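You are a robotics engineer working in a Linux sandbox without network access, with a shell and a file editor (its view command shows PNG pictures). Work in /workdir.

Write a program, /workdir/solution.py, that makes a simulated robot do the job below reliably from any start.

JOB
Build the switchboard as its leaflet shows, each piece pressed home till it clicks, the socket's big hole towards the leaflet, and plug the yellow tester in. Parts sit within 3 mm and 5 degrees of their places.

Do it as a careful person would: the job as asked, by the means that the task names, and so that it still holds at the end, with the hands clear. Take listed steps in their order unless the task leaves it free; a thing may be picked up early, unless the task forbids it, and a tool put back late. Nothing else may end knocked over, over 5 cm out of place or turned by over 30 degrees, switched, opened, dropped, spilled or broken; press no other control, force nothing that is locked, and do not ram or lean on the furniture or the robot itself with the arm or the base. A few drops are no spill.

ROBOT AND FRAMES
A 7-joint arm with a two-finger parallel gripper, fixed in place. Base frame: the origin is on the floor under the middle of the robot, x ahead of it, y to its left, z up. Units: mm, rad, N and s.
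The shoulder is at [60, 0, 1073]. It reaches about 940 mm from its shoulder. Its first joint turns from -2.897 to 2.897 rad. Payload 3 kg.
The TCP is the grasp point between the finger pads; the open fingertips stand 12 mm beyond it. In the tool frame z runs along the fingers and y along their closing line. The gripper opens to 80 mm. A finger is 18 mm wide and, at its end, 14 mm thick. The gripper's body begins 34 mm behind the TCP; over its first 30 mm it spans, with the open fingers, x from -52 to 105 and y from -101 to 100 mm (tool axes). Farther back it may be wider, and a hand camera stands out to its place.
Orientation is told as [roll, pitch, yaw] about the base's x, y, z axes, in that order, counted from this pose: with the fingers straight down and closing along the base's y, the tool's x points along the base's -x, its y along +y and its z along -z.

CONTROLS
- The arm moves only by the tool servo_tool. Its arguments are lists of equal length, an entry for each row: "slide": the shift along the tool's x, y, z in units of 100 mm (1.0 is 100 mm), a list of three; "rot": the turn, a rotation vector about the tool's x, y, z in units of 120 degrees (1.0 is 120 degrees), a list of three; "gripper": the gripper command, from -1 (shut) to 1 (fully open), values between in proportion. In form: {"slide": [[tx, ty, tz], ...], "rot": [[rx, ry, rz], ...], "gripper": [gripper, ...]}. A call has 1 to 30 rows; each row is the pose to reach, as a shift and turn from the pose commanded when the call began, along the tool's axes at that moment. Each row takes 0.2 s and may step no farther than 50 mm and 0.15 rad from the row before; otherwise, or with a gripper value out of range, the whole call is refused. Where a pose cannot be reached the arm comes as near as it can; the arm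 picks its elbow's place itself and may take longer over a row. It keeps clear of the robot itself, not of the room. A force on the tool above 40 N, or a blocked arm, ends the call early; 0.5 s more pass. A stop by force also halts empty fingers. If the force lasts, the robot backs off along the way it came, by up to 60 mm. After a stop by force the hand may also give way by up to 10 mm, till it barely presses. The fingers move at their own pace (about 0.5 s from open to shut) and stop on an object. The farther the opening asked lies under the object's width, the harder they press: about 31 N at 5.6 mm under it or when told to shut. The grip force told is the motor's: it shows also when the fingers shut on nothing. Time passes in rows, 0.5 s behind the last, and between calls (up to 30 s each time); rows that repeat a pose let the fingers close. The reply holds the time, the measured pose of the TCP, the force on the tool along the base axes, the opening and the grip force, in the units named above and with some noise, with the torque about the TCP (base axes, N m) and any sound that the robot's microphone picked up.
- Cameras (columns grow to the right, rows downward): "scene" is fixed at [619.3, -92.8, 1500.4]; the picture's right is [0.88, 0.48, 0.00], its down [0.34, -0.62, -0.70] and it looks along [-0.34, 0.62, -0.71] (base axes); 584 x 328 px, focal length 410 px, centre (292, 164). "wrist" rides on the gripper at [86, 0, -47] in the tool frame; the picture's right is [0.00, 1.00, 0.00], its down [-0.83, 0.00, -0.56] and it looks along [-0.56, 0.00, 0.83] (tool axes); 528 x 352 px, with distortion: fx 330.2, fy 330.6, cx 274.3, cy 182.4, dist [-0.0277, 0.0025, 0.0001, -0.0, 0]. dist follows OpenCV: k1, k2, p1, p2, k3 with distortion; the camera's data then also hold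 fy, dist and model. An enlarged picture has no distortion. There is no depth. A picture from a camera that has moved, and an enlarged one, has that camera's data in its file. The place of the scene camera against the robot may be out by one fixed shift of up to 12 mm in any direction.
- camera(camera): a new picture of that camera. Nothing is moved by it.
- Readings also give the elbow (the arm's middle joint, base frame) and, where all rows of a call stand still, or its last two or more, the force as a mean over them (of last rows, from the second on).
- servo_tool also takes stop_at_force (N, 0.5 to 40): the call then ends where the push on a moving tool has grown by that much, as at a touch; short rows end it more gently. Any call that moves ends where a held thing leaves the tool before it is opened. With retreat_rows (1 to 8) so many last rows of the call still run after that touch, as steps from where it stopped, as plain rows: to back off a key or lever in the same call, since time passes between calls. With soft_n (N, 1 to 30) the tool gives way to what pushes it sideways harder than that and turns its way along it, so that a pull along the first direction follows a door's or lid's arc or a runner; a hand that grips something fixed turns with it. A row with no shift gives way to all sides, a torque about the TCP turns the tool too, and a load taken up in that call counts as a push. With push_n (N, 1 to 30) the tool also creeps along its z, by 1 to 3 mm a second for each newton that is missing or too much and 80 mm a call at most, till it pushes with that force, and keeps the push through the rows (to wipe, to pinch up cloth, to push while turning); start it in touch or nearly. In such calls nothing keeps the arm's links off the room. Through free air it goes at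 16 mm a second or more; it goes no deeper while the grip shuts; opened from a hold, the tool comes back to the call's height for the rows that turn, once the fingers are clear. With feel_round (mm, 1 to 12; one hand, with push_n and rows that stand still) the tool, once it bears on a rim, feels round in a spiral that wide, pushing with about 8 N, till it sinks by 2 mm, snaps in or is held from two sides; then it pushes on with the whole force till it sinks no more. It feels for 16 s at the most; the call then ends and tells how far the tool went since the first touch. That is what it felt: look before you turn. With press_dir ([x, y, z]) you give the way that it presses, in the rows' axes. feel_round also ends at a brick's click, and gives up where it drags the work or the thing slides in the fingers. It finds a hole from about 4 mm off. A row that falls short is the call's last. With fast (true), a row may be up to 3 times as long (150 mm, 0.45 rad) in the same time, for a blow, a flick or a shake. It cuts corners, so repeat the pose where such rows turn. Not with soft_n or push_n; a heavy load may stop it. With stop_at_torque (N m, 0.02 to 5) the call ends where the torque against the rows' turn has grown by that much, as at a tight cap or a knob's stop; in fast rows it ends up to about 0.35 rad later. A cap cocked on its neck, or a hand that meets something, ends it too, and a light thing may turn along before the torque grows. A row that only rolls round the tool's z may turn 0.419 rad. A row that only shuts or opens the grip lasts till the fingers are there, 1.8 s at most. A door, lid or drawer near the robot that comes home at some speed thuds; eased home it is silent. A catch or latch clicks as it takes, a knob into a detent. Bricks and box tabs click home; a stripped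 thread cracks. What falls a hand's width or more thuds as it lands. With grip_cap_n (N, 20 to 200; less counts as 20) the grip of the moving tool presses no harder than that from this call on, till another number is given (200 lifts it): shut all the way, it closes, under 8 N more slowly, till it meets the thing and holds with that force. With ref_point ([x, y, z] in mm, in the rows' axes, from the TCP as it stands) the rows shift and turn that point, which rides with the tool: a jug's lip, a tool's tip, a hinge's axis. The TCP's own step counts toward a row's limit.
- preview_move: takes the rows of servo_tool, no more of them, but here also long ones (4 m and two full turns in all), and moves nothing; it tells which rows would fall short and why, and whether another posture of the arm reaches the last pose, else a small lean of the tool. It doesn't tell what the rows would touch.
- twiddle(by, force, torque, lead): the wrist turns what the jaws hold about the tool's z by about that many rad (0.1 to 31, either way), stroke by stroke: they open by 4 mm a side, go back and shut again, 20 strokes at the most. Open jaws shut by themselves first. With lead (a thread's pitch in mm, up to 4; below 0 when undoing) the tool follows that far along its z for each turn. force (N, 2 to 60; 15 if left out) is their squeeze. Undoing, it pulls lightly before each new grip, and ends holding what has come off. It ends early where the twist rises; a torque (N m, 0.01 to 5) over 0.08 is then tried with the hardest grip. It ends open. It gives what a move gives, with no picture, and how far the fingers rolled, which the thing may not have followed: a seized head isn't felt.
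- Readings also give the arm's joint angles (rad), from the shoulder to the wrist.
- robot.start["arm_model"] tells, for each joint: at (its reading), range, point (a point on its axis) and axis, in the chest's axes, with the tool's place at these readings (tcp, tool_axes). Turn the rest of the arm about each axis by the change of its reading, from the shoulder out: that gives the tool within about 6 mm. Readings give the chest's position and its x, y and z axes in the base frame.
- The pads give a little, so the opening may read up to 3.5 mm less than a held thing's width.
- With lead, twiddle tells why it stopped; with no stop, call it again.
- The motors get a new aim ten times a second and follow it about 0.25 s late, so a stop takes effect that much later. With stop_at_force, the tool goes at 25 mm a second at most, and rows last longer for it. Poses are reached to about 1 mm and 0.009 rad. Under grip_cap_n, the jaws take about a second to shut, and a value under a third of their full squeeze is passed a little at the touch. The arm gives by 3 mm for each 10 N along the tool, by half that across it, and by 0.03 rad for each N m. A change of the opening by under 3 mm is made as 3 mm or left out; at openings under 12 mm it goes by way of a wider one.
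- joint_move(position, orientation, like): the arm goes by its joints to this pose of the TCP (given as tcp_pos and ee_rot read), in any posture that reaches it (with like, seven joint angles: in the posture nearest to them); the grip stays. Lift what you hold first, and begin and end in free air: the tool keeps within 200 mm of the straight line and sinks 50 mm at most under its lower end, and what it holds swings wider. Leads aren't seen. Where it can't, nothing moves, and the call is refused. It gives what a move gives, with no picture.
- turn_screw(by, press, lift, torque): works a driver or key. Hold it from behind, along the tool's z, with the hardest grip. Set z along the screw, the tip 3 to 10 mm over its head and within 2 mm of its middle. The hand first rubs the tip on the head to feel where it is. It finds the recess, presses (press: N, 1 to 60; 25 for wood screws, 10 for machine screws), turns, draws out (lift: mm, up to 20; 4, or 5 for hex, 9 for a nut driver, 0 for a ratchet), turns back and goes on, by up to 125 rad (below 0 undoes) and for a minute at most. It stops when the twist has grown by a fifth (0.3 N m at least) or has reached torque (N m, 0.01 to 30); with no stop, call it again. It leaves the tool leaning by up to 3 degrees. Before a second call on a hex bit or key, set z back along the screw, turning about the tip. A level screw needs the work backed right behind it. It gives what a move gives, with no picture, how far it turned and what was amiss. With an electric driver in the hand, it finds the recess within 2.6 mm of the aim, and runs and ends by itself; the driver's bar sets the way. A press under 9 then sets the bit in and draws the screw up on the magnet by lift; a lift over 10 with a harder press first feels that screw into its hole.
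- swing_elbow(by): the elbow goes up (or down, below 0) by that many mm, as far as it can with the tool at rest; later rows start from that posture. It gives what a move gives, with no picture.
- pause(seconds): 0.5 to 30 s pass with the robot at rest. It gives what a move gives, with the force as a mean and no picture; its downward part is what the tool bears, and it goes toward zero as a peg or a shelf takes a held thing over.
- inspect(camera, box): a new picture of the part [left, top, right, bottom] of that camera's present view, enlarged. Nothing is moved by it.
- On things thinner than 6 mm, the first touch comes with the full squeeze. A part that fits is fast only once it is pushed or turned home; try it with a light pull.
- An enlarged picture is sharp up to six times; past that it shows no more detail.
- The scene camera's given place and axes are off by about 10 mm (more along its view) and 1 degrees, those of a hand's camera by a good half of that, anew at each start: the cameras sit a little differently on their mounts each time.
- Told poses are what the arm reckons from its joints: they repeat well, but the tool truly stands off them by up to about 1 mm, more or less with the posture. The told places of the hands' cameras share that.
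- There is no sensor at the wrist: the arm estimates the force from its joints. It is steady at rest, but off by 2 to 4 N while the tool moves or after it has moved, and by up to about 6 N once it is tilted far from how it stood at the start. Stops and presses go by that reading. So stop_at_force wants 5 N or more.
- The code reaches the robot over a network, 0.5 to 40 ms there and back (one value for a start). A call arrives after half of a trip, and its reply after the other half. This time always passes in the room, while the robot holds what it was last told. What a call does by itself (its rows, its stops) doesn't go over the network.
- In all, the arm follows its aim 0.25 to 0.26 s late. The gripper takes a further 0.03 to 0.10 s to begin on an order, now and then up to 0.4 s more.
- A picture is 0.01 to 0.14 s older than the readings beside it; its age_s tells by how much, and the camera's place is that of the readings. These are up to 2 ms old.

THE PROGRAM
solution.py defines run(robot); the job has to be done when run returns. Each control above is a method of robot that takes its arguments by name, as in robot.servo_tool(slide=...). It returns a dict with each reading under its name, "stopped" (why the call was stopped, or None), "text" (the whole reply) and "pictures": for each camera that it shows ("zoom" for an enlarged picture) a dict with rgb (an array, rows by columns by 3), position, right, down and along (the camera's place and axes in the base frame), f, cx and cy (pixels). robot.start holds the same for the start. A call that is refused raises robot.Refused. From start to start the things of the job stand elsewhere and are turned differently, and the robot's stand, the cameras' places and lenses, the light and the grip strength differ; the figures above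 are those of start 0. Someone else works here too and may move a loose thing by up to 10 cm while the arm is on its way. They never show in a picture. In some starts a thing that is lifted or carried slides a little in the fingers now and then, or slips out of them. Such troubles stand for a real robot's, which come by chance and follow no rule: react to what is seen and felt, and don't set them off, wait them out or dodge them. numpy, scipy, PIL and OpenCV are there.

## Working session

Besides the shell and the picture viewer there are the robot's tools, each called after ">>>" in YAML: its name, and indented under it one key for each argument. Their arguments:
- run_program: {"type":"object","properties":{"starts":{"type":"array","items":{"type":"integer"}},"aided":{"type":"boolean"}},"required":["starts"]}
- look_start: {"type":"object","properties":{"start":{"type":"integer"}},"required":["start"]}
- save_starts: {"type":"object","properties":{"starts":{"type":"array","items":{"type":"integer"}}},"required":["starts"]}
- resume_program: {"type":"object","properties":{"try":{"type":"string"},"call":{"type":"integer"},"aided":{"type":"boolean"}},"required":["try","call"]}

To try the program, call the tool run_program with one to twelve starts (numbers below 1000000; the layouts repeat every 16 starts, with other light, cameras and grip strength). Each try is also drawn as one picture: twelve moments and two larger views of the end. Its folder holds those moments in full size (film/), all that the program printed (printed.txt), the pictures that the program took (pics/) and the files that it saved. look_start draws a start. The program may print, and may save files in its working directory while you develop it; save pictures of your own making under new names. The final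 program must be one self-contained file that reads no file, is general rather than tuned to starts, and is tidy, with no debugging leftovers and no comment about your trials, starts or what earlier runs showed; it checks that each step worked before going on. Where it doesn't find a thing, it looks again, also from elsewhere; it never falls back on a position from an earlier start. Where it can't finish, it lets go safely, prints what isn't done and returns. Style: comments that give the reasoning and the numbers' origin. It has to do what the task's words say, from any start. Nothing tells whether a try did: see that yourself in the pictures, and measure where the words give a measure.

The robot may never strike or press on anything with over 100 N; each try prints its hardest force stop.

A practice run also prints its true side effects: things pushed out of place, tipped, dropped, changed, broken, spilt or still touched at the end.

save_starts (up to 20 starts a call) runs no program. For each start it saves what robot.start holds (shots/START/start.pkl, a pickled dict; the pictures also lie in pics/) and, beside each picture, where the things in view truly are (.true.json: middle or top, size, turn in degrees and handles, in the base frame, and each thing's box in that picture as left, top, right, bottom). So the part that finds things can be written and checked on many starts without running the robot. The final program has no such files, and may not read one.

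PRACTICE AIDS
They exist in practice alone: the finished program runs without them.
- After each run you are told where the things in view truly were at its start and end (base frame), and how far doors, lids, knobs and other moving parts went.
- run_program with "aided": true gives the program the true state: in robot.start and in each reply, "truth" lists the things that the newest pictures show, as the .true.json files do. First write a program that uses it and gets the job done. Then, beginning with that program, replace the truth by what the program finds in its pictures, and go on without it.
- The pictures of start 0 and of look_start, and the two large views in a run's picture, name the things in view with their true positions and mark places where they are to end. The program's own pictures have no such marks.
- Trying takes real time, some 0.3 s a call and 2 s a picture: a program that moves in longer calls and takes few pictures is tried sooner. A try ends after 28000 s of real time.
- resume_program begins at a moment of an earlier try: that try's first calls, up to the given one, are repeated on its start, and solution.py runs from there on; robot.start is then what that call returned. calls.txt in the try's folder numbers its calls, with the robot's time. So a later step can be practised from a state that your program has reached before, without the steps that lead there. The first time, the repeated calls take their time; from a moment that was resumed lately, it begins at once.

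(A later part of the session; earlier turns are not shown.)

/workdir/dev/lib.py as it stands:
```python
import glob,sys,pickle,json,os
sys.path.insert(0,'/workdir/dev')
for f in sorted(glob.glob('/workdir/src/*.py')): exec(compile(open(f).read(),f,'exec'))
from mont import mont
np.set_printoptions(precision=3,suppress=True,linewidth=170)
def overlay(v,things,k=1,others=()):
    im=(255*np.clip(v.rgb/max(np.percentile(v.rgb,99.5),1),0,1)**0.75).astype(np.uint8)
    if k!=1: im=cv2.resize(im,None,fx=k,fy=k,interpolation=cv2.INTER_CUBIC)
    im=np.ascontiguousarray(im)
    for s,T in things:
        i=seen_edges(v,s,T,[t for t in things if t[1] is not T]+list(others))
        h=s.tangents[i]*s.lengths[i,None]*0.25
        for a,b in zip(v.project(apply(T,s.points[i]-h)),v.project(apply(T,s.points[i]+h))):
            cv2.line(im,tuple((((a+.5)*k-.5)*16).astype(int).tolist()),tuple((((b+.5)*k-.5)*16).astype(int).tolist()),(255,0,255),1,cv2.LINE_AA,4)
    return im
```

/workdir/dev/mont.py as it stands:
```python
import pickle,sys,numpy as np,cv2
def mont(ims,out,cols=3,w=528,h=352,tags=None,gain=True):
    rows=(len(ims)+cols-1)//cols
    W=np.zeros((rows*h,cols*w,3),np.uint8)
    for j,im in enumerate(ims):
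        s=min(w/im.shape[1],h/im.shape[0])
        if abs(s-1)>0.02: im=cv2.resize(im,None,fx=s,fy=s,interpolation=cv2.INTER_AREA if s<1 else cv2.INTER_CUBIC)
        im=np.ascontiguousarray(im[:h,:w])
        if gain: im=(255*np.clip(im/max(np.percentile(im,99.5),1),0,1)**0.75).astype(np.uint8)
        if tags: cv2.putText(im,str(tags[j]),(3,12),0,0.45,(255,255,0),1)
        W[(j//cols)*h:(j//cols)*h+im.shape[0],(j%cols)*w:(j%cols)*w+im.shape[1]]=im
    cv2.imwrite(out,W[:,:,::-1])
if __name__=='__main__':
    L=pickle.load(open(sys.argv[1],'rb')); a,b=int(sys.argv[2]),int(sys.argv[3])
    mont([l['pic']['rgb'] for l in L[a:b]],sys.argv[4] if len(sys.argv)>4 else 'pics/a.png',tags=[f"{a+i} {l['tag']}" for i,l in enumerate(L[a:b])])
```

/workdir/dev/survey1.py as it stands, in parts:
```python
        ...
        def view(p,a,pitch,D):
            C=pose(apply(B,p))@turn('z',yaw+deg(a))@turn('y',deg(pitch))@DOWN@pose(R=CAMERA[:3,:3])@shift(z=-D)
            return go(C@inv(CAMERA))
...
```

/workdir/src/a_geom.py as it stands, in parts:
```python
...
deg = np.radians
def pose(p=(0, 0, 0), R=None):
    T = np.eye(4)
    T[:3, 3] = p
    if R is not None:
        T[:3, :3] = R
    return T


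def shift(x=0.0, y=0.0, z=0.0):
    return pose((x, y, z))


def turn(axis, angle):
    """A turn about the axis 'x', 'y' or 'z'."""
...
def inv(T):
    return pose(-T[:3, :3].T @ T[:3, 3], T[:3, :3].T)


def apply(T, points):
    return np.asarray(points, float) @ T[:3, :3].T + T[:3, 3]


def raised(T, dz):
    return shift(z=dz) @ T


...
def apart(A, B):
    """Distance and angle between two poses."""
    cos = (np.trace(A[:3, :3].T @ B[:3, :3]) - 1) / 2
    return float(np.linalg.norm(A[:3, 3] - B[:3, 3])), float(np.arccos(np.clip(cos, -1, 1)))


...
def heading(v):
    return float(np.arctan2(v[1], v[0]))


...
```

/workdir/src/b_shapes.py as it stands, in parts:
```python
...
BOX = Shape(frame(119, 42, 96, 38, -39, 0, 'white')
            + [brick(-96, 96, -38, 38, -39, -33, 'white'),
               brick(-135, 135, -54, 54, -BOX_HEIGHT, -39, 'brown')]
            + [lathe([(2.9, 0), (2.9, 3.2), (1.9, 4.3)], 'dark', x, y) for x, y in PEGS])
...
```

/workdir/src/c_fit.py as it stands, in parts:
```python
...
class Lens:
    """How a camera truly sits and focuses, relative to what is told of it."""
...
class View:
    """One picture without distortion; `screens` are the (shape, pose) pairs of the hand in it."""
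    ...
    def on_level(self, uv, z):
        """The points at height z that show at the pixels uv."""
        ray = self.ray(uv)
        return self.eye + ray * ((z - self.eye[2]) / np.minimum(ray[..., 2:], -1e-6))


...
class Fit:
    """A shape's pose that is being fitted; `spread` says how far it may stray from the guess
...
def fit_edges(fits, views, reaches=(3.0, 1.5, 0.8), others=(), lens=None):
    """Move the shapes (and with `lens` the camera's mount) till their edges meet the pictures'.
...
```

View /tmp/a.png

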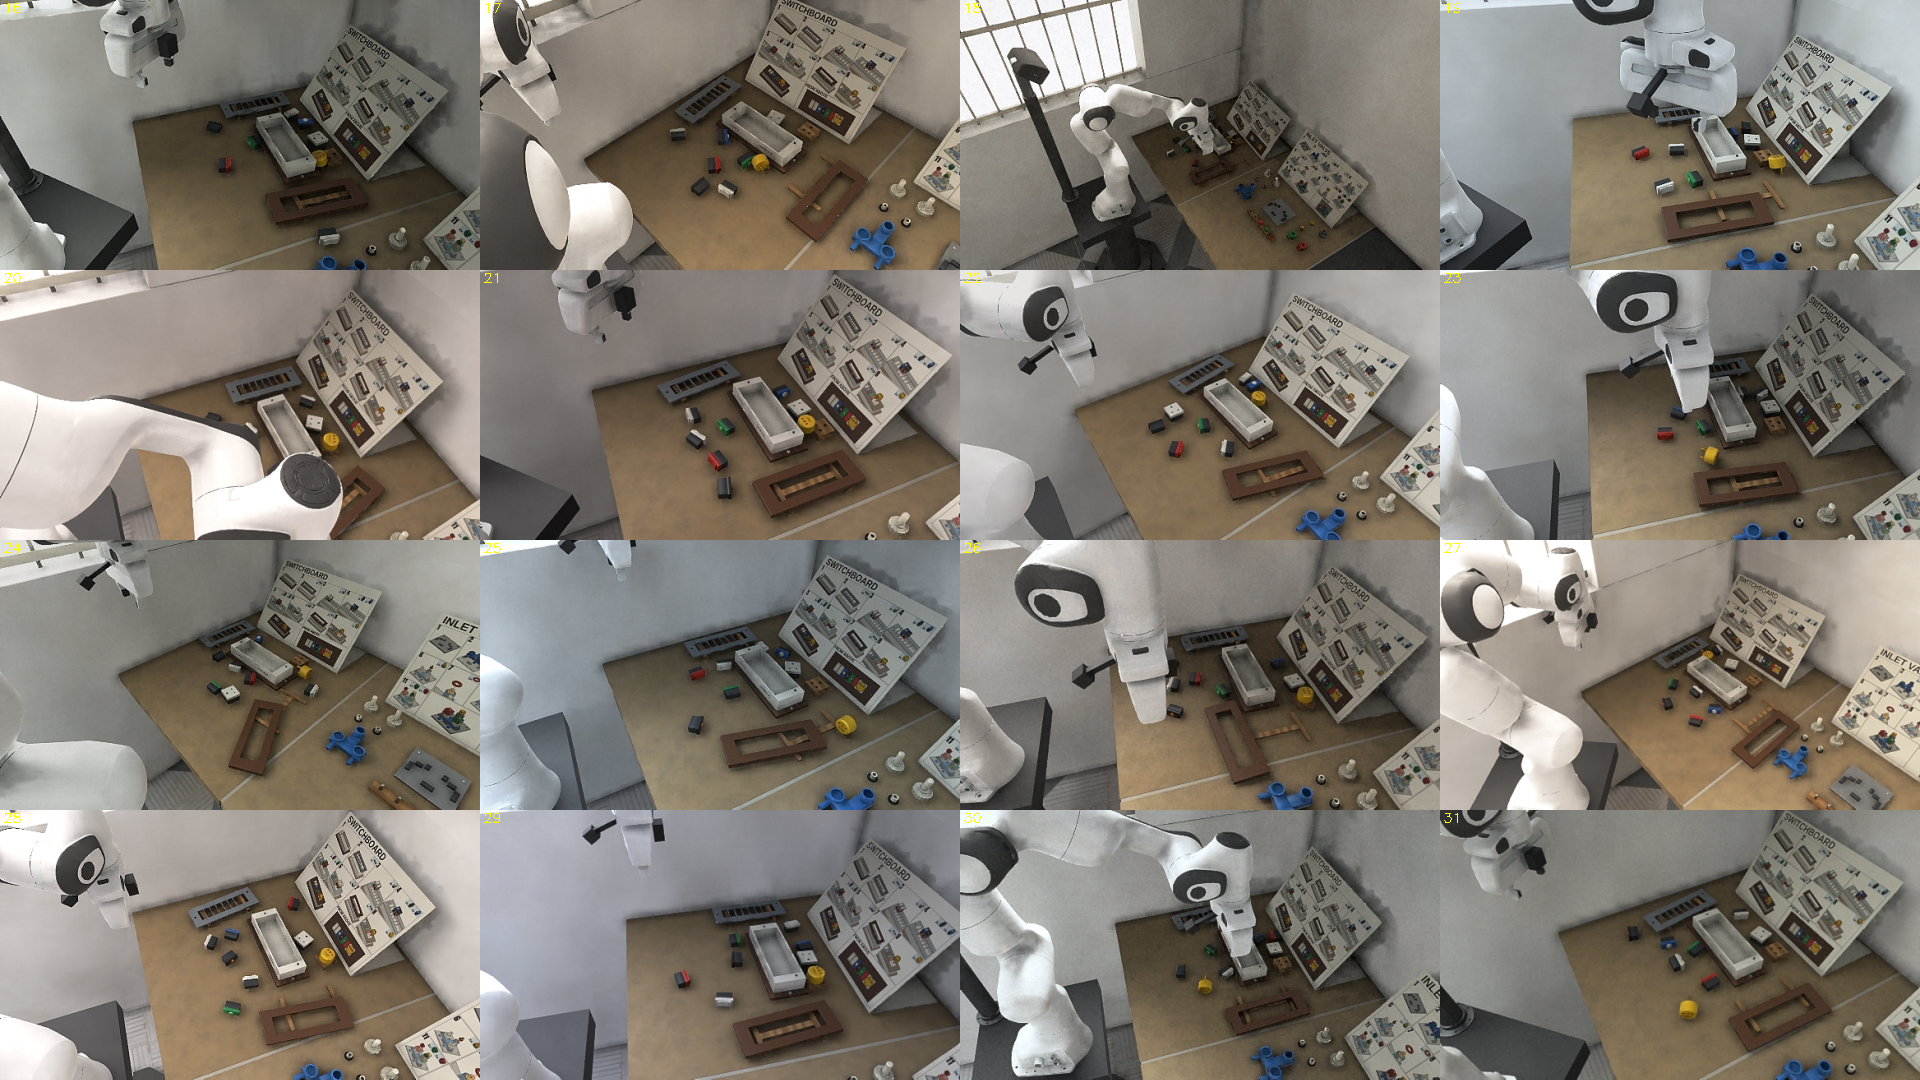

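View /tmp/b.png

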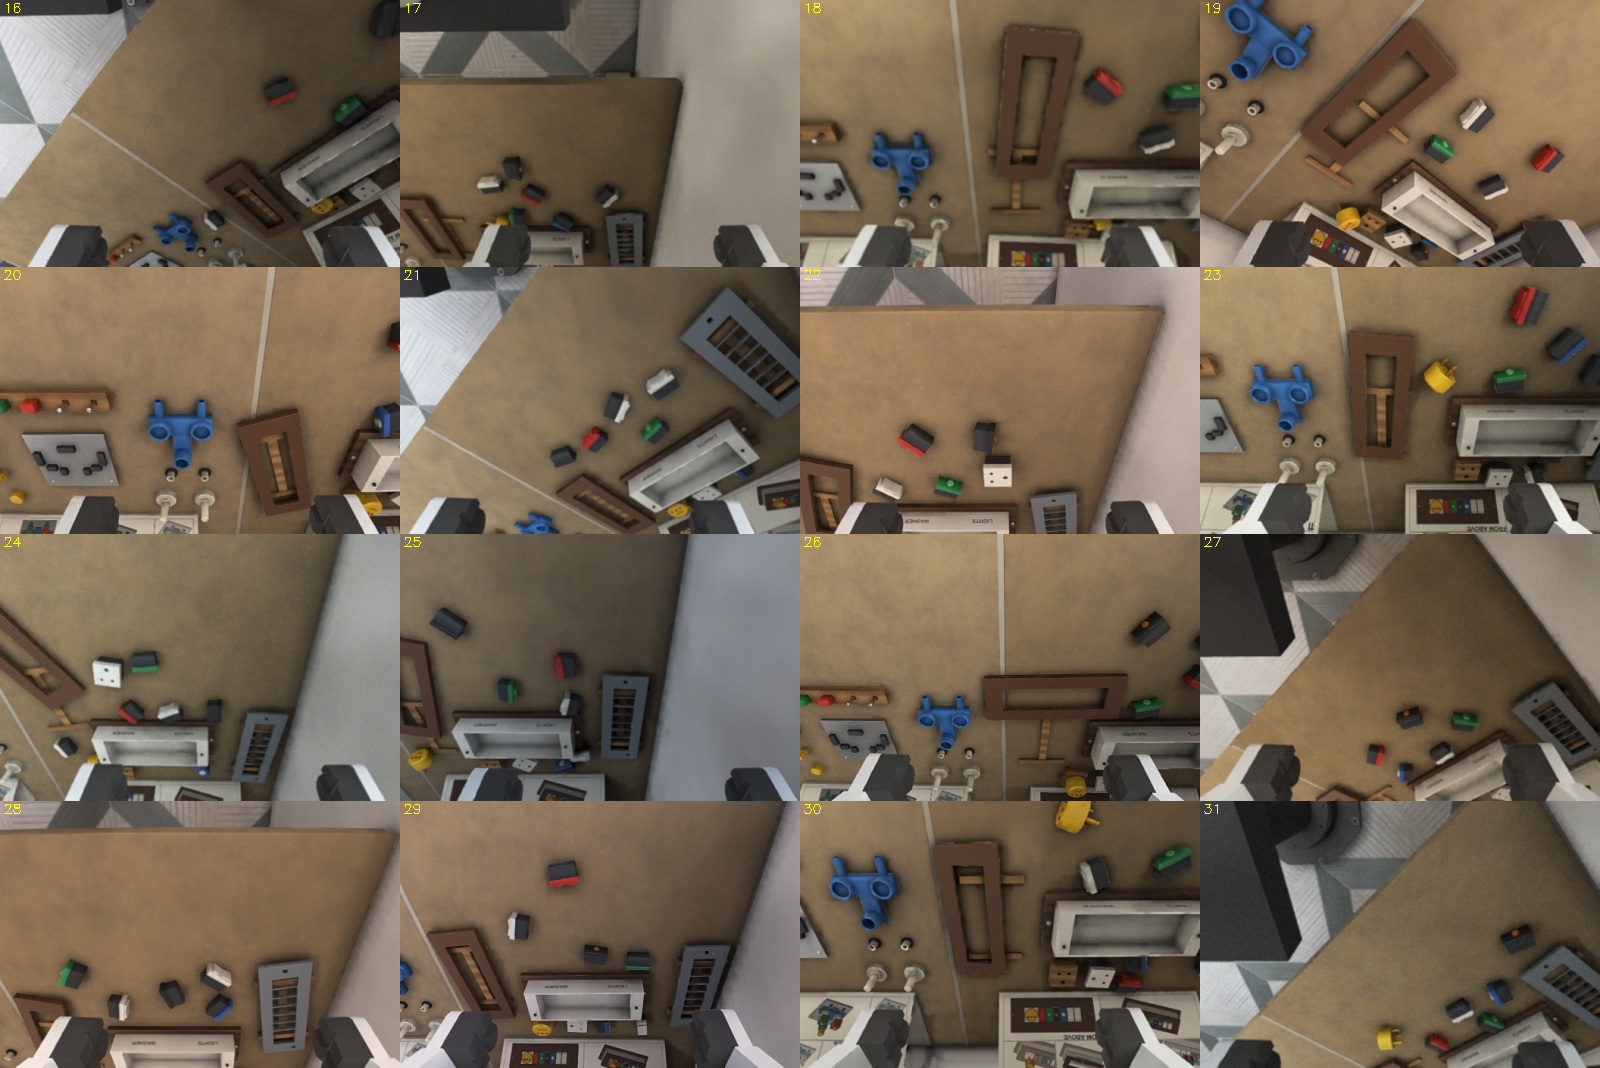

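```bash
cd /workdir; python - <<'E'
import sys; sys.path.insert(0,'/workdir/dev')
from lib import *
print(json.dumps(json.load(open(sorted(glob.glob('shots/1/pics/*scene.true.json'))[0])))[:1800])
for s in range(0,56):
    S=pickle.load(open(f'shots/{s}/start.pkl','rb'))
    p=S['pictures']['scene']; o=np.array(p['position']);a=np.array(p['along'])
    h=o+a*(720-o[2])/a[2]
    print(s,h[:2].round(),o.round(),round(p['f']),p['rgb'].shape[:2],end=' | ' if s%2==0 else '\n')
E
```

```text
{"time_s": 0.0, "things": [{"name": "module grid", "centre": [673.0, 321.0, 737.0], "size": [238.0, 84.0, 6.0], "yaw": 4.0, "tilt": 0, "foot_top_z": [734.0, 740.0], "box": [242, 118, 331, 158]}, {"name": "light switch", "centre": [468.0, 31.0, 731.0], "size": [22.0, 45.0, 35.0], "yaw": 10.0, "tilt": 86, "foot_top_z": [719.0, 743.0], "box": [268, 214, 293, 238]}, {"name": "light switch", "centre": [500.0, 274.0, 731.0], "size": [22.0, 45.0, 35.0], "yaw": -126.0, "tilt": 86, "foot_top_z": [719.0, 743.0], "box": [229, 158, 249, 172]}, {"name": "bell button", "centre": [589.0, 170.0, 731.0], "size": [22.0, 45.0, 34.0], "yaw": 141.0, "tilt": 86, "foot_top_z": [719.0, 743.0], "box": [284, 166, 300, 184]}, {"name": "circuit breaker", "centre": [422.0, 88.0, 731.0], "size": [22.0, 45.0, 34.0], "yaw": -88.0, "tilt": 86, "foot_top_z": [719.0, 743.0], "box": [234, 207, 259, 229]}, {"name": "pilot lamp module", "centre": [574.0, 63.0, 731.0], "size": [22.0, 45.0, 34.0], "yaw": 83.0, "tilt": 86, "foot_top_z": [719.0, 743.0], "box": [302, 191, 322, 210]}, {"name": "power switch", "centre": [497.0, 113.0, 731.0], "size": [22.0, 45.0, 35.0], "yaw": 140.0, "tilt": 86, "foot_top_z": [719.0, 743.0], "box": [262, 190, 281, 210]}, {"name": "three-pin module", "centre": [750.0, 106.0, 735.0], "size": [45.0, 45.0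, 31.0], "yaw": -168.0, "tilt": 0, "foot_top_z": [720.0, 751.0], "box": [353, 155, 375, 173]}, {"name": "cover plate", "centre": [637.0, -170.0, 729.0], "size": [246.0, 92.0, 12.0], "yaw": -178.0, "tilt": 4, "foot_top_z": [720.0, 739.0], "box": [346, 216, 471, 303]}, {"name": "socket tester", "centre": [586.0, 17.0, 741.0], "size": [42.0, 42.0, 49.0], "yaw": 155.0, "tilt": 90, "foot_top_z": [711.0, 771.0], "box": [319, 192, 341, 217]}, {"name": "plate rest", "centre": [673.0, 321.0, 7
0 [244. 586.] [ 619.  -93. 1500.] 410 (328, 584) | 1 [621. 254.] [  88. -561. 1343.] 448 (328, 584)
2 [659. 283.] [   66. -1070.  1796.] 451 (328, 584) | 3 [ 698. -300.] [  26. -527. 1619.] 451 (328, 584)
4 [546. 232.] [ 420.  229. 1775.] 342 (328, 584) | 5 [342. 648.] [ 495. -298. 1715.] 451 (328, 584)
6 [607. 255.] [ 469. -634. 1351.] 427 (328, 584) | 7 [602. 276.] [ 198.  366. 1716.] 393 (328, 584)
8 [622. 296.] [ 455.  188. 1762.] 344 (328, 584) | 9 [649. 165.] [ 173. -351. 1506.] 413 (328, 584)
10 [668. 263.] [ 331. -862. 1551.] 451 (328, 584) | 11 [365. 475.] [ 669.  -18. 1626.] 367 (328, 584)
12 [614. 286.] [ 220.  150. 2072.] 451 (328, 584) | 13 [558. 436.] [ 209. -674. 1572.] 451 (328, 584)
14 [604. 115.] [ 208.  534. 1578.] 429 (328, 584) | 15 [238. 639.] [ 924. -663. 1809.] 451 (328, 584)
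16 [267. 621.] [ 632. -124. 1432.] 418 (328, 584) | 17 [599. 210.] [  75. -344. 1548.] 445 (328, 584)
18 [654. 246.] [ -166. -1189.  2325.] 451 (328, 584) | 19 [ 663. -210.] [ -96. -675. 1305.] 403 (328, 584)
20 [582. 353.] [ 302. -321. 1635.] 451 (328, 584) | 21 [336. 628.] [ 616.  -52. 1422.] 427 (328, 584)
22 [631. 236.] [ 206. -444. 1484.] 416 (328, 584) | 23 [562. 373.] [ 379. -383. 1460.] 407 (328, 584)
24 [620. 317.] [ 142. -260. 1379.] 338 (328, 584) | 25 [624. 193.] [ 254. -504. 1411.] 407 (328, 584)
26 [646. 219.] [ 446. -550. 1417.] 394 (328, 584) | 27 [345. 568.] [ 445. -503. 1723.] 451 (328, 584)
28 [573. 290.] [ 374. -256. 1571.] 385 (328, 584) | 29 [536. 410.] [ 371. -372. 1436.] 413 (328, 584)
30 [560. 291.] [ 302. -626. 1724.] 451 (328, 584) | 31 [269. 604.] [ 488.  -91. 1482.] 420 (328, 584)
32 [275. 588.] [ 666.  -32. 1507.] 394 (328, 584) | 33 [573. 204.] [ 155. -477. 1493.] 424 (328, 584)
34 [628. 239.] [ 450. -518. 1456.] 421 (328, 584) | 35 [ 615. -210.] [-282. -639. 1717.] 451 (328, 584)
36 [551. 280.] [ 277. -351. 1573.] 410 (328, 584) | 37 [320. 789.] [  947. -1798.  2173.] 451 (328, 584)
38 [643. 277.] [ 238. -573. 1342.] 429 (328, 584) | 39 [579. 419.] [ 281. -721. 1572.] 451 (328, 584)
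40 [680. 342.] [ 330. -675. 1601.] 451 (328, 584) | 41 [661. 191.] [ 152. -433. 1419.] 411 (328, 584)
42 [686. 262.] [ 396. -603. 1315.] 408 (328, 584) | 43 [362. 517.] [ 467. -109. 1610.] 385 (328, 584)
44 [612. 410.] [ 103. -358. 1318.] 419 (328, 584) | 45 [586. 324.] [ 126.   43. 2084.] 451 (328, 584)
46 [544. 284.] [ 444. -476. 1388.] 402 (328, 584) | 47 [224. 711.] [ 770. -840. 1683.] 451 (328, 584)
48 [269. 609.] [ 670. -125. 1407.] 428 (328, 584) | 49 [588. 227.] [  50. -367. 1514.] 446 (328, 584)
50 [636. 222.] [ 337. -437. 1453.] 390 (328, 584) | 51 [ 699. -211.] [-754. -867. 1731.] 451 (328, 584)
52 [542. 173.] [ 373.  162. 1786.] 359 (328, 584) | 53 [459. 489.] [ -78.  536. 1564.] 421 (328, 584)
54 [605. 214.] [ 434. -516. 1503.] 399 (328, 584) | 55 [653. 165.] [ 184.  645. 1610.] 451 (328, 584)
```

```bash
cd /workdir; cat dev/t_box.py; cat > src/d0_box.py <<'E'
# ======================================================================
# Finding the box, with no colour calibration yet
# ======================================================================
def level_map(view, image, T, xs, ys):
    """The image (one of the view's size) laid onto the plane z = 0 of T, and where it has data."""
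    H = np.array([[view.f, 0, view.centre[0]], [0, view.f, view.centre[1]], [0, 0, 1]]) @ (inv(view.T) @ T)[:3]
    u, v, w = (h[0] * xs + h[1] * ys[:, None] + h[3] for h in H)
    u, v = (u / np.maximum(w, 1)).astype(np.float32), (v / np.maximum(w, 1)).astype(np.float32)
    valid = (w > 1) & (u >= 0) & (v >= 0) & (u <= view.size[0] - 1) & (v <= view.size[1] - 1)
    return cv2.remap(image, u, v, cv2.INTER_LINEAR, borderMode=cv2.BORDER_REPLICATE), valid


def whiteness(rgb):
    """High on the bright, neutral box; low on the warm, darker table, whatever the colour cast."""
    log = np.log(rgb + 8)
    return (log[..., 2] - log[..., 0] + 0.4 * log[..., 1]).astype(np.float32)


def box_guesses(view, rim_z, centre, half, count):
    """Poses at which the box's outline is a step from white to not white all round, with their scores.

    A side that faces the camera ends at the wall's foot, any other at the rim.
    """
    cell, found = 3.5, []
    xs = np.arange(-half, half, cell)
    white = whiteness(view.smooth)
    for yaw in deg(np.arange(0, 180, 3)):
        T = pose((*centre[:2], rim_z)) @ turn('z', yaw)
        eye = apply(inv(T), view.eye)
        levels = [level_map(view, white, raised(T, dz), xs, xs) for dz in (0, -39)]
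        pieces = []
        # In cells the box's half sizes are 34 (along x, axis 1) and 12 (along y, axis 0).
        for axis, reach, places in ((0, 12, (-22, 0, 22)), (1, 34, (0,))):
            strips = [np.where(valid, cv2.blur(flat, (21, 1) if axis == 0 else (1, 21)), np.nan) for flat, valid in levels]
            for sign in (1, -1):
                steps = [np.roll(s, -sign * (reach - 1), axis) - np.roll(s, -sign * (reach + 1), axis) for s in strips]
                facing = sign * (eye[1 - axis] - np.expand_dims(xs, 1 - axis)) > reach * cell
                step = np.nan_to_num(np.clip(np.where(facing, steps[1], steps[0]), -0.2, 0.45), nan=0.1)
                pieces += [np.roll(step, k, 1 - axis) for k in places]
        flat = levels[0][0]
        patchy = np.sqrt(np.maximum(cv2.blur(flat ** 2, (64, 20)) - cv2.blur(flat, (64, 20)) ** 2, 0))
        score = (np.mean(pieces, 0) - 0.5 * patchy).astype(np.float32)
        peaks = (score == cv2.dilate(score, np.ones((15, 15)))) & (score > 0.12)
        found += [(score[i, j], T @ shift(xs[j], xs[i])) for i, j in zip(*np.nonzero(peaks))]
    guesses = []
    for score, T in sorted(found, key=lambda f: -f[0]):
        if len(guesses) < count and all(apart(T, other)[0] > 40 for _, other in guesses):
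            guesses.append((score, T))
    return guesses


def find_box(view, rim_z, centre, half):
    """The best fit of the box within `half` mm of the centre and its score, from 0 to 1."""
    best, best_score = None, 0.0
    for outline, T in box_guesses(view, rim_z, centre, half, 3):
        if T[:2, 1] @ T[:2, 3] < 0:         # the leaflet stands on the side away from the robot
            T = T @ turn('z', np.pi)
        fit = Fit(BOX, T, (20, 20, 10, 0.01, 0.01, 0.1))
        fit_edges([fit], [view], (5, 3, 2))
        score = outline / 0.45 * min(fit.support / 0.5, 1)
        if score > best_score:
            best, best_score = fit, score
    return best, best_score
E
cat > dev/truth.py <<'E'
import json,glob
def things(s):
    out=[];seen=set()
    for f in sorted(glob.glob(f'/workdir/shots/{s}/pics/*.true.json')):
        for t in json.load(open(f))['things']:
            k=(t['name'],tuple(t.get('centre',t.get('top',[0]))))
            if k not in seen: seen.add(k); out.append(t)
    return out
def all_things(L):
    out=[];seen=set()
    for s in range(L%16,56,16):
        for t in things(s):
            k=(t['name'],tuple(t.get('centre',t.get('top',[0]))))
            if k not in seen: seen.add(k); out.append(t)
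    return out
E
python - <<'E'
import sys,time; sys.path.insert(0,'/workdir/dev')
from lib import *
import truth
print([ (t['name'],t.get('centre'),t.get('yaw')) for t in truth.all_things(1)])
E
```

```text
from lib import *
import time
out=[];tags=[]
for i in range(56):
    s=pickle.load(open(f'shots/{i}/start.pkl','rb')); v=View(s['pictures']['scene'],Lens())
    t=time.time(); f,sc=find_box(v,720,(400,0),1100)
    print(i,i%16,f.T[:3,3].round(),round(np.degrees(heading(f.T[:3,0])),1),round(f.support,2),round(box_contrast(v,f.T),2),round(time.time()-t,1),len(v.rgb))
    out.append(overlay(v,[(BOX,f.T)]));tags.append(i)
mont(out[16:],'pics/a.png',cols=5,w=380,h=213,tags=tags[16:],gain=False)
[('module grid', [673.0, 321.0, 737.0], 4.0), ('light switch', [468.0, 31.0, 731.0], 10.0), ('light switch', [500.0, 274.0, 731.0], -126.0), ('bell button', [589.0, 170.0, 731.0], 141.0), ('circuit breaker', [422.0, 88.0, 731.0], -88.0), ('pilot lamp module', [574.0, 63.0, 731.0], 83.0), ('power switch', [497.0, 113.0, 731.0], 140.0), ('three-pin module', [750.0, 106.0, 735.0], -168.0), ('cover plate', [637.0, -170.0, 729.0], -178.0), ('socket tester', [586.0, 17.0, 741.0], 155.0), ('plate rest', [673.0, 321.0, 727.0], -86.0), ('light switch', [501.0, 274.0, 731.0], -126.0), ('pilot lamp module', [575.0, 63.0, 731.0], 83.0), ('three-pin module', [750.0, 105.0, 735.0], -168.0), ('cover plate', [637.0, -171.0, 729.0], -178.0), ('socket tester', [586.0, 16.0, 741.0], 155.0)]
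```

```bash
cd /workdir; cat > dev/t_box.py <<'E'
from lib import *
import time
BX={0:(410,613),1:(670,95),2:(720,145),3:(640,-360),4:(670,195),5:(460,610),6:(720,145),7:(670,295),8:(720,295),9:(720,95),10:(770,145),11:(490,545),12:(670,245),13:(670,295),14:(670,195),15:(410,610)}
cam=sys.argv[1]
for i in range(56):
    s=pickle.load(open(f'shots/{i}/start.pkl','rb')); v=View(s['pictures'][cam],Lens())
    c=v.on_level(v.centre,770)
    t=time.time(); f,sc=find_box(v,770,c,450)
    if f is None: print(i,'none',end=' | ' if i%2==0 else '\n'); continue
    e=np.linalg.norm(f.T[:2,3]-BX[i%16])
    print(i,f.T[:3,3].round(),round(np.degrees(heading(f.T[:3,0]))),round(f.support,2),round(sc,2),'OK ' if e<45 else 'BAD',round(time.time()-t,1),end=' | ' if i%2==0 else '\n')
E
python dev/t_box.py scene; python dev/t_box.py wrist
```

```text
0 [394. 615. 777.] -44 0.53 0.84 OK  0.3 | 1 [659. 116. 777.] -92 0.36 0.44 OK  0.3
2 [744. 135. 778.] -91 0.52 0.63 OK  0.3 | 3 [ 649. -395.  786.] -136 0.5 0.67 OK  0.4
4 [682. 181. 774.] -90 0.48 0.83 OK  0.4 | 5 [480. 607. 762.] -45 0.55 0.88 OK  0.4
6 [740. 150. 781.] -91 0.51 0.75 OK  0.4 | 7 [668. 303. 776.] -90 0.59 0.87 OK  0.4
8 [708. 298. 788.] -90 0.39 0.48 OK  0.4 | 9 [736.  97. 779.] -90 0.54 0.75 OK  0.4
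10 [763. 106. 755.] -90 0.4 0.62 OK  0.4 | 11 [488. 549. 782.] -46 0.52 0.78 OK  0.4
12 [674. 254. 789.] -90 0.51 0.81 OK  0.4 | 13 [671. 293. 758.] -90 0.36 0.36 OK  0.3
14 [671. 166. 765.] -90 0.57 0.9 OK  0.4 | 15 [384. 603. 786.] -44 0.48 0.57 OK  0.3
16 [412. 625. 761.] -45 0.5 0.91 OK  0.4 | 17 [668. 109. 779.] -89 0.54 0.79 OK  0.3
18 [212. 353. 769.] -86 0.15 0.12 BAD 0.3 | 19 [ 652. -344.  767.] -134 0.52 0.77 OK  0.3
20 [663. 190. 768.] -91 0.43 0.6 OK  0.4 | 21 [475. 607. 782.] -45 0.58 0.78 OK  0.3
22 [703. 140. 767.] -89 0.56 0.88 OK  0.4 | 23 [692. 294. 776.] -91 0.47 0.61 OK  0.4
24 [710. 309. 770.] -89 0.54 0.79 OK  0.4 | 25 [725.  86. 780.] -91 0.57 0.65 OK  0.4
26 [779. 155. 774.] -90 0.49 0.81 OK  0.4 | 27 [487. 526. 770.] -45 0.47 0.8 OK  0.3
28 [679. 240. 769.] -91 0.58 0.9 OK  0.3 | 29 [669. 283. 787.] -90 0.54 0.71 OK  0.3
30 [689. 191. 779.] -90 0.33 0.39 OK  0.3 | 31 [404. 613. 787.] -45 0.52 0.7 OK  0.3
32 [427. 609. 771.] -45 0.44 0.72 OK  0.3 | 33 [697. 113. 776.] -90 0.36 0.44 OK  0.4
34 [721. 140. 769.] -90 0.56 0.81 OK  0.4 | 35 [ 639. -346.  763.] -134 0.5 0.79 OK  0.4
36 [685. 176. 778.] -89 0.48 0.81 OK  0.4 | 37 [-180.  645.  769.] 52 0.1 0.09 BAD 0.3
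38 [720. 142. 762.] -90 0.48 0.77 OK  0.4 | 39 [679. 282. 769.] -90 0.5 0.71 OK  0.4
40 [739. 296. 777.] -91 0.44 0.58 OK  0.4 | 41 [754. 111. 776.] -91 0.4 0.43 OK  0.4
42 [769. 162. 770.] -90 0.49 0.79 OK  0.4 | 43 [487. 537. 776.] -46 0.53 0.87 OK  0.4
44 [676. 258. 779.] -91 0.42 0.4 OK  0.4 | 45 [694. 278. 778.] -90 0.48 0.82 OK  0.3
46 [678. 215. 765.] -90 0.38 0.42 OK  0.4 | 47 [435. 630. 786.] -45 0.36 0.28 OK  0.3
48 [403. 600. 766.] -45 0.49 0.88 OK  0.3 | 49 [685.  81. 775.] -90 0.5 0.77 OK  0.3
50 [726. 156. 757.] -90 0.49 0.79 OK  0.3 | 51 [598. 179. 771.] -10 0.05 0.04 BAD 0.3
52 [671. 194. 776.] -89 0.53 0.9 OK  0.3 | 53 [448. 623. 774.] -46 0.56 0.89 OK  0.4
54 [734. 155. 774.] -90 0.52 0.92 OK  0.4 | 55 [663. 287. 754.] -90 0.53 0.86 OK  0.4
0 [420. 612. 771.] -45 0.36 0.27 OK  0.3 | 1 [679.  97. 764.] -90 0.39 0.65 OK  0.4
2 [722. 145. 765.] -90 0.39 0.41 OK  0.3 | 3 [ 646. -383.  761.] -135 0.35 0.39 OK  0.4
4 [681. 196. 754.] -91 0.27 0.31 OK  0.4 | 5 [ 84. 703. 770.] 44 0.16 0.16 BAD 0.4
6 [719. 148. 769.] -90 0.46 0.71 OK  0.4 | 7 [674. 292. 763.] -90 0.46 0.42 OK  0.3
8 [732. 301. 757.] -90 0.45 0.41 OK  0.3 | 9 [725.  99. 764.] -90 0.41 0.69 OK  0.3
10 [777. 147. 761.] -90 0.35 0.46 OK  0.3 | 11 [ 515. -140.  772.] -44 0.17 0.14 BAD 0.3
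12 [670. 246. 765.] -91 0.41 0.34 OK  0.3 | 13 [683. 295. 764.] -91 0.37 0.44 OK  0.3
14 [666. 186. 760.] -90 0.27 0.25 OK  0.3 | 15 [436. -64. 770.] -44 0.21 0.18 BAD 0.3
16 [404. 619. 772.] -45 0.39 0.53 OK  0.3 | 17 [ 627. -149.  772.] -177 0.28 0.23 BAD 0.3
18 [730. 145. 766.] -90 0.34 0.52 OK  0.3 | 19 [ 643. -369.  769.] -135 0.53 0.74 OK  0.3
20 [686. 200. 760.] -91 0.49 0.44 OK  0.3 | 21 [479. 603. 769.] -45 0.44 0.71 OK  0.3
22 [724. 143. 774.] -90 0.38 0.31 OK  0.3 | 23 [673. 297. 766.] -90 0.4 0.63 OK  0.3
24 [728. 301. 764.] -90 0.41 0.62 OK  0.4 | 25 [724. 101. 765.] -90 0.41 0.61 OK  0.3
26 [783. 152. 760.] -90 0.4 0.37 OK  0.3 | 27 [ 33. 586. 772.] 45 0.19 0.18 BAD 0.3
28 [671. 247. 767.] -90 0.49 0.61 OK  0.3 | 29 [669. 291. 761.] -90 0.47 0.73 OK  0.4
30 [667. 193. 757.] -90 0.42 0.64 OK  0.3 | 31 [404. 615. 778.] -45 0.32 0.23 OK  0.3
32 [410. 610. 762.] -45 0.44 0.76 OK  0.3 | 33 [677.  96. 776.] -90 0.46 0.72 OK  0.3
34 [726. 142. 759.] -90 0.36 0.4 OK  0.3 | 35 [259. 439. 770.] -60 0.01 0.01 BAD 0.3
36 [665. 194. 771.] -90 0.49 0.88 OK  0.3 | 37 [455. 215. 772.] -135 0.25 0.2 BAD 0.3
38 [718. 151. 766.] -91 0.28 0.39 OK  0.3 | 39 [666. 290. 776.] -90 0.5 0.83 OK  0.3
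40 [729. 296. 764.] -90 0.32 0.3 OK  0.3 | 41 [723.  94. 775.] -90 0.39 0.65 OK  0.3
42 [ 444. -116.  771.] 180 0.27 0.18 BAD 0.3 | 43 [481. 547. 777.] -46 0.23 0.23 OK  0.4
44 [668. 243. 774.] -90 0.43 0.65 OK  0.3 | 45 [ 971. -148.  765.] 180 0.22 0.22 BAD 0.3
46 [672. 202. 758.] -90 0.48 0.6 OK  0.3 | 47 [448. -73. 767.] -45 0.17 0.15 BAD 0.3
48 [411. 617. 769.] -45 0.38 0.47 OK  0.3 | 49 [672. 102. 772.] -90 0.33 0.31 OK  0.4
50 [723. 140. 772.] -91 0.41 0.63 OK  0.4 | 51 [ 654. -366.  760.] -134 0.38 0.47 OK  0.3
52 [680. 204. 765.] -91 0.39 0.35 OK  0.3 | 53 [478. 616. 764.] -45 0.54 0.73 OK  0.3
54 [714. 143. 775.] -91 0.37 0.27 OK  0.3 | 55 [685. 294. 762.] -90 0.4 0.36 OK  0.3
```

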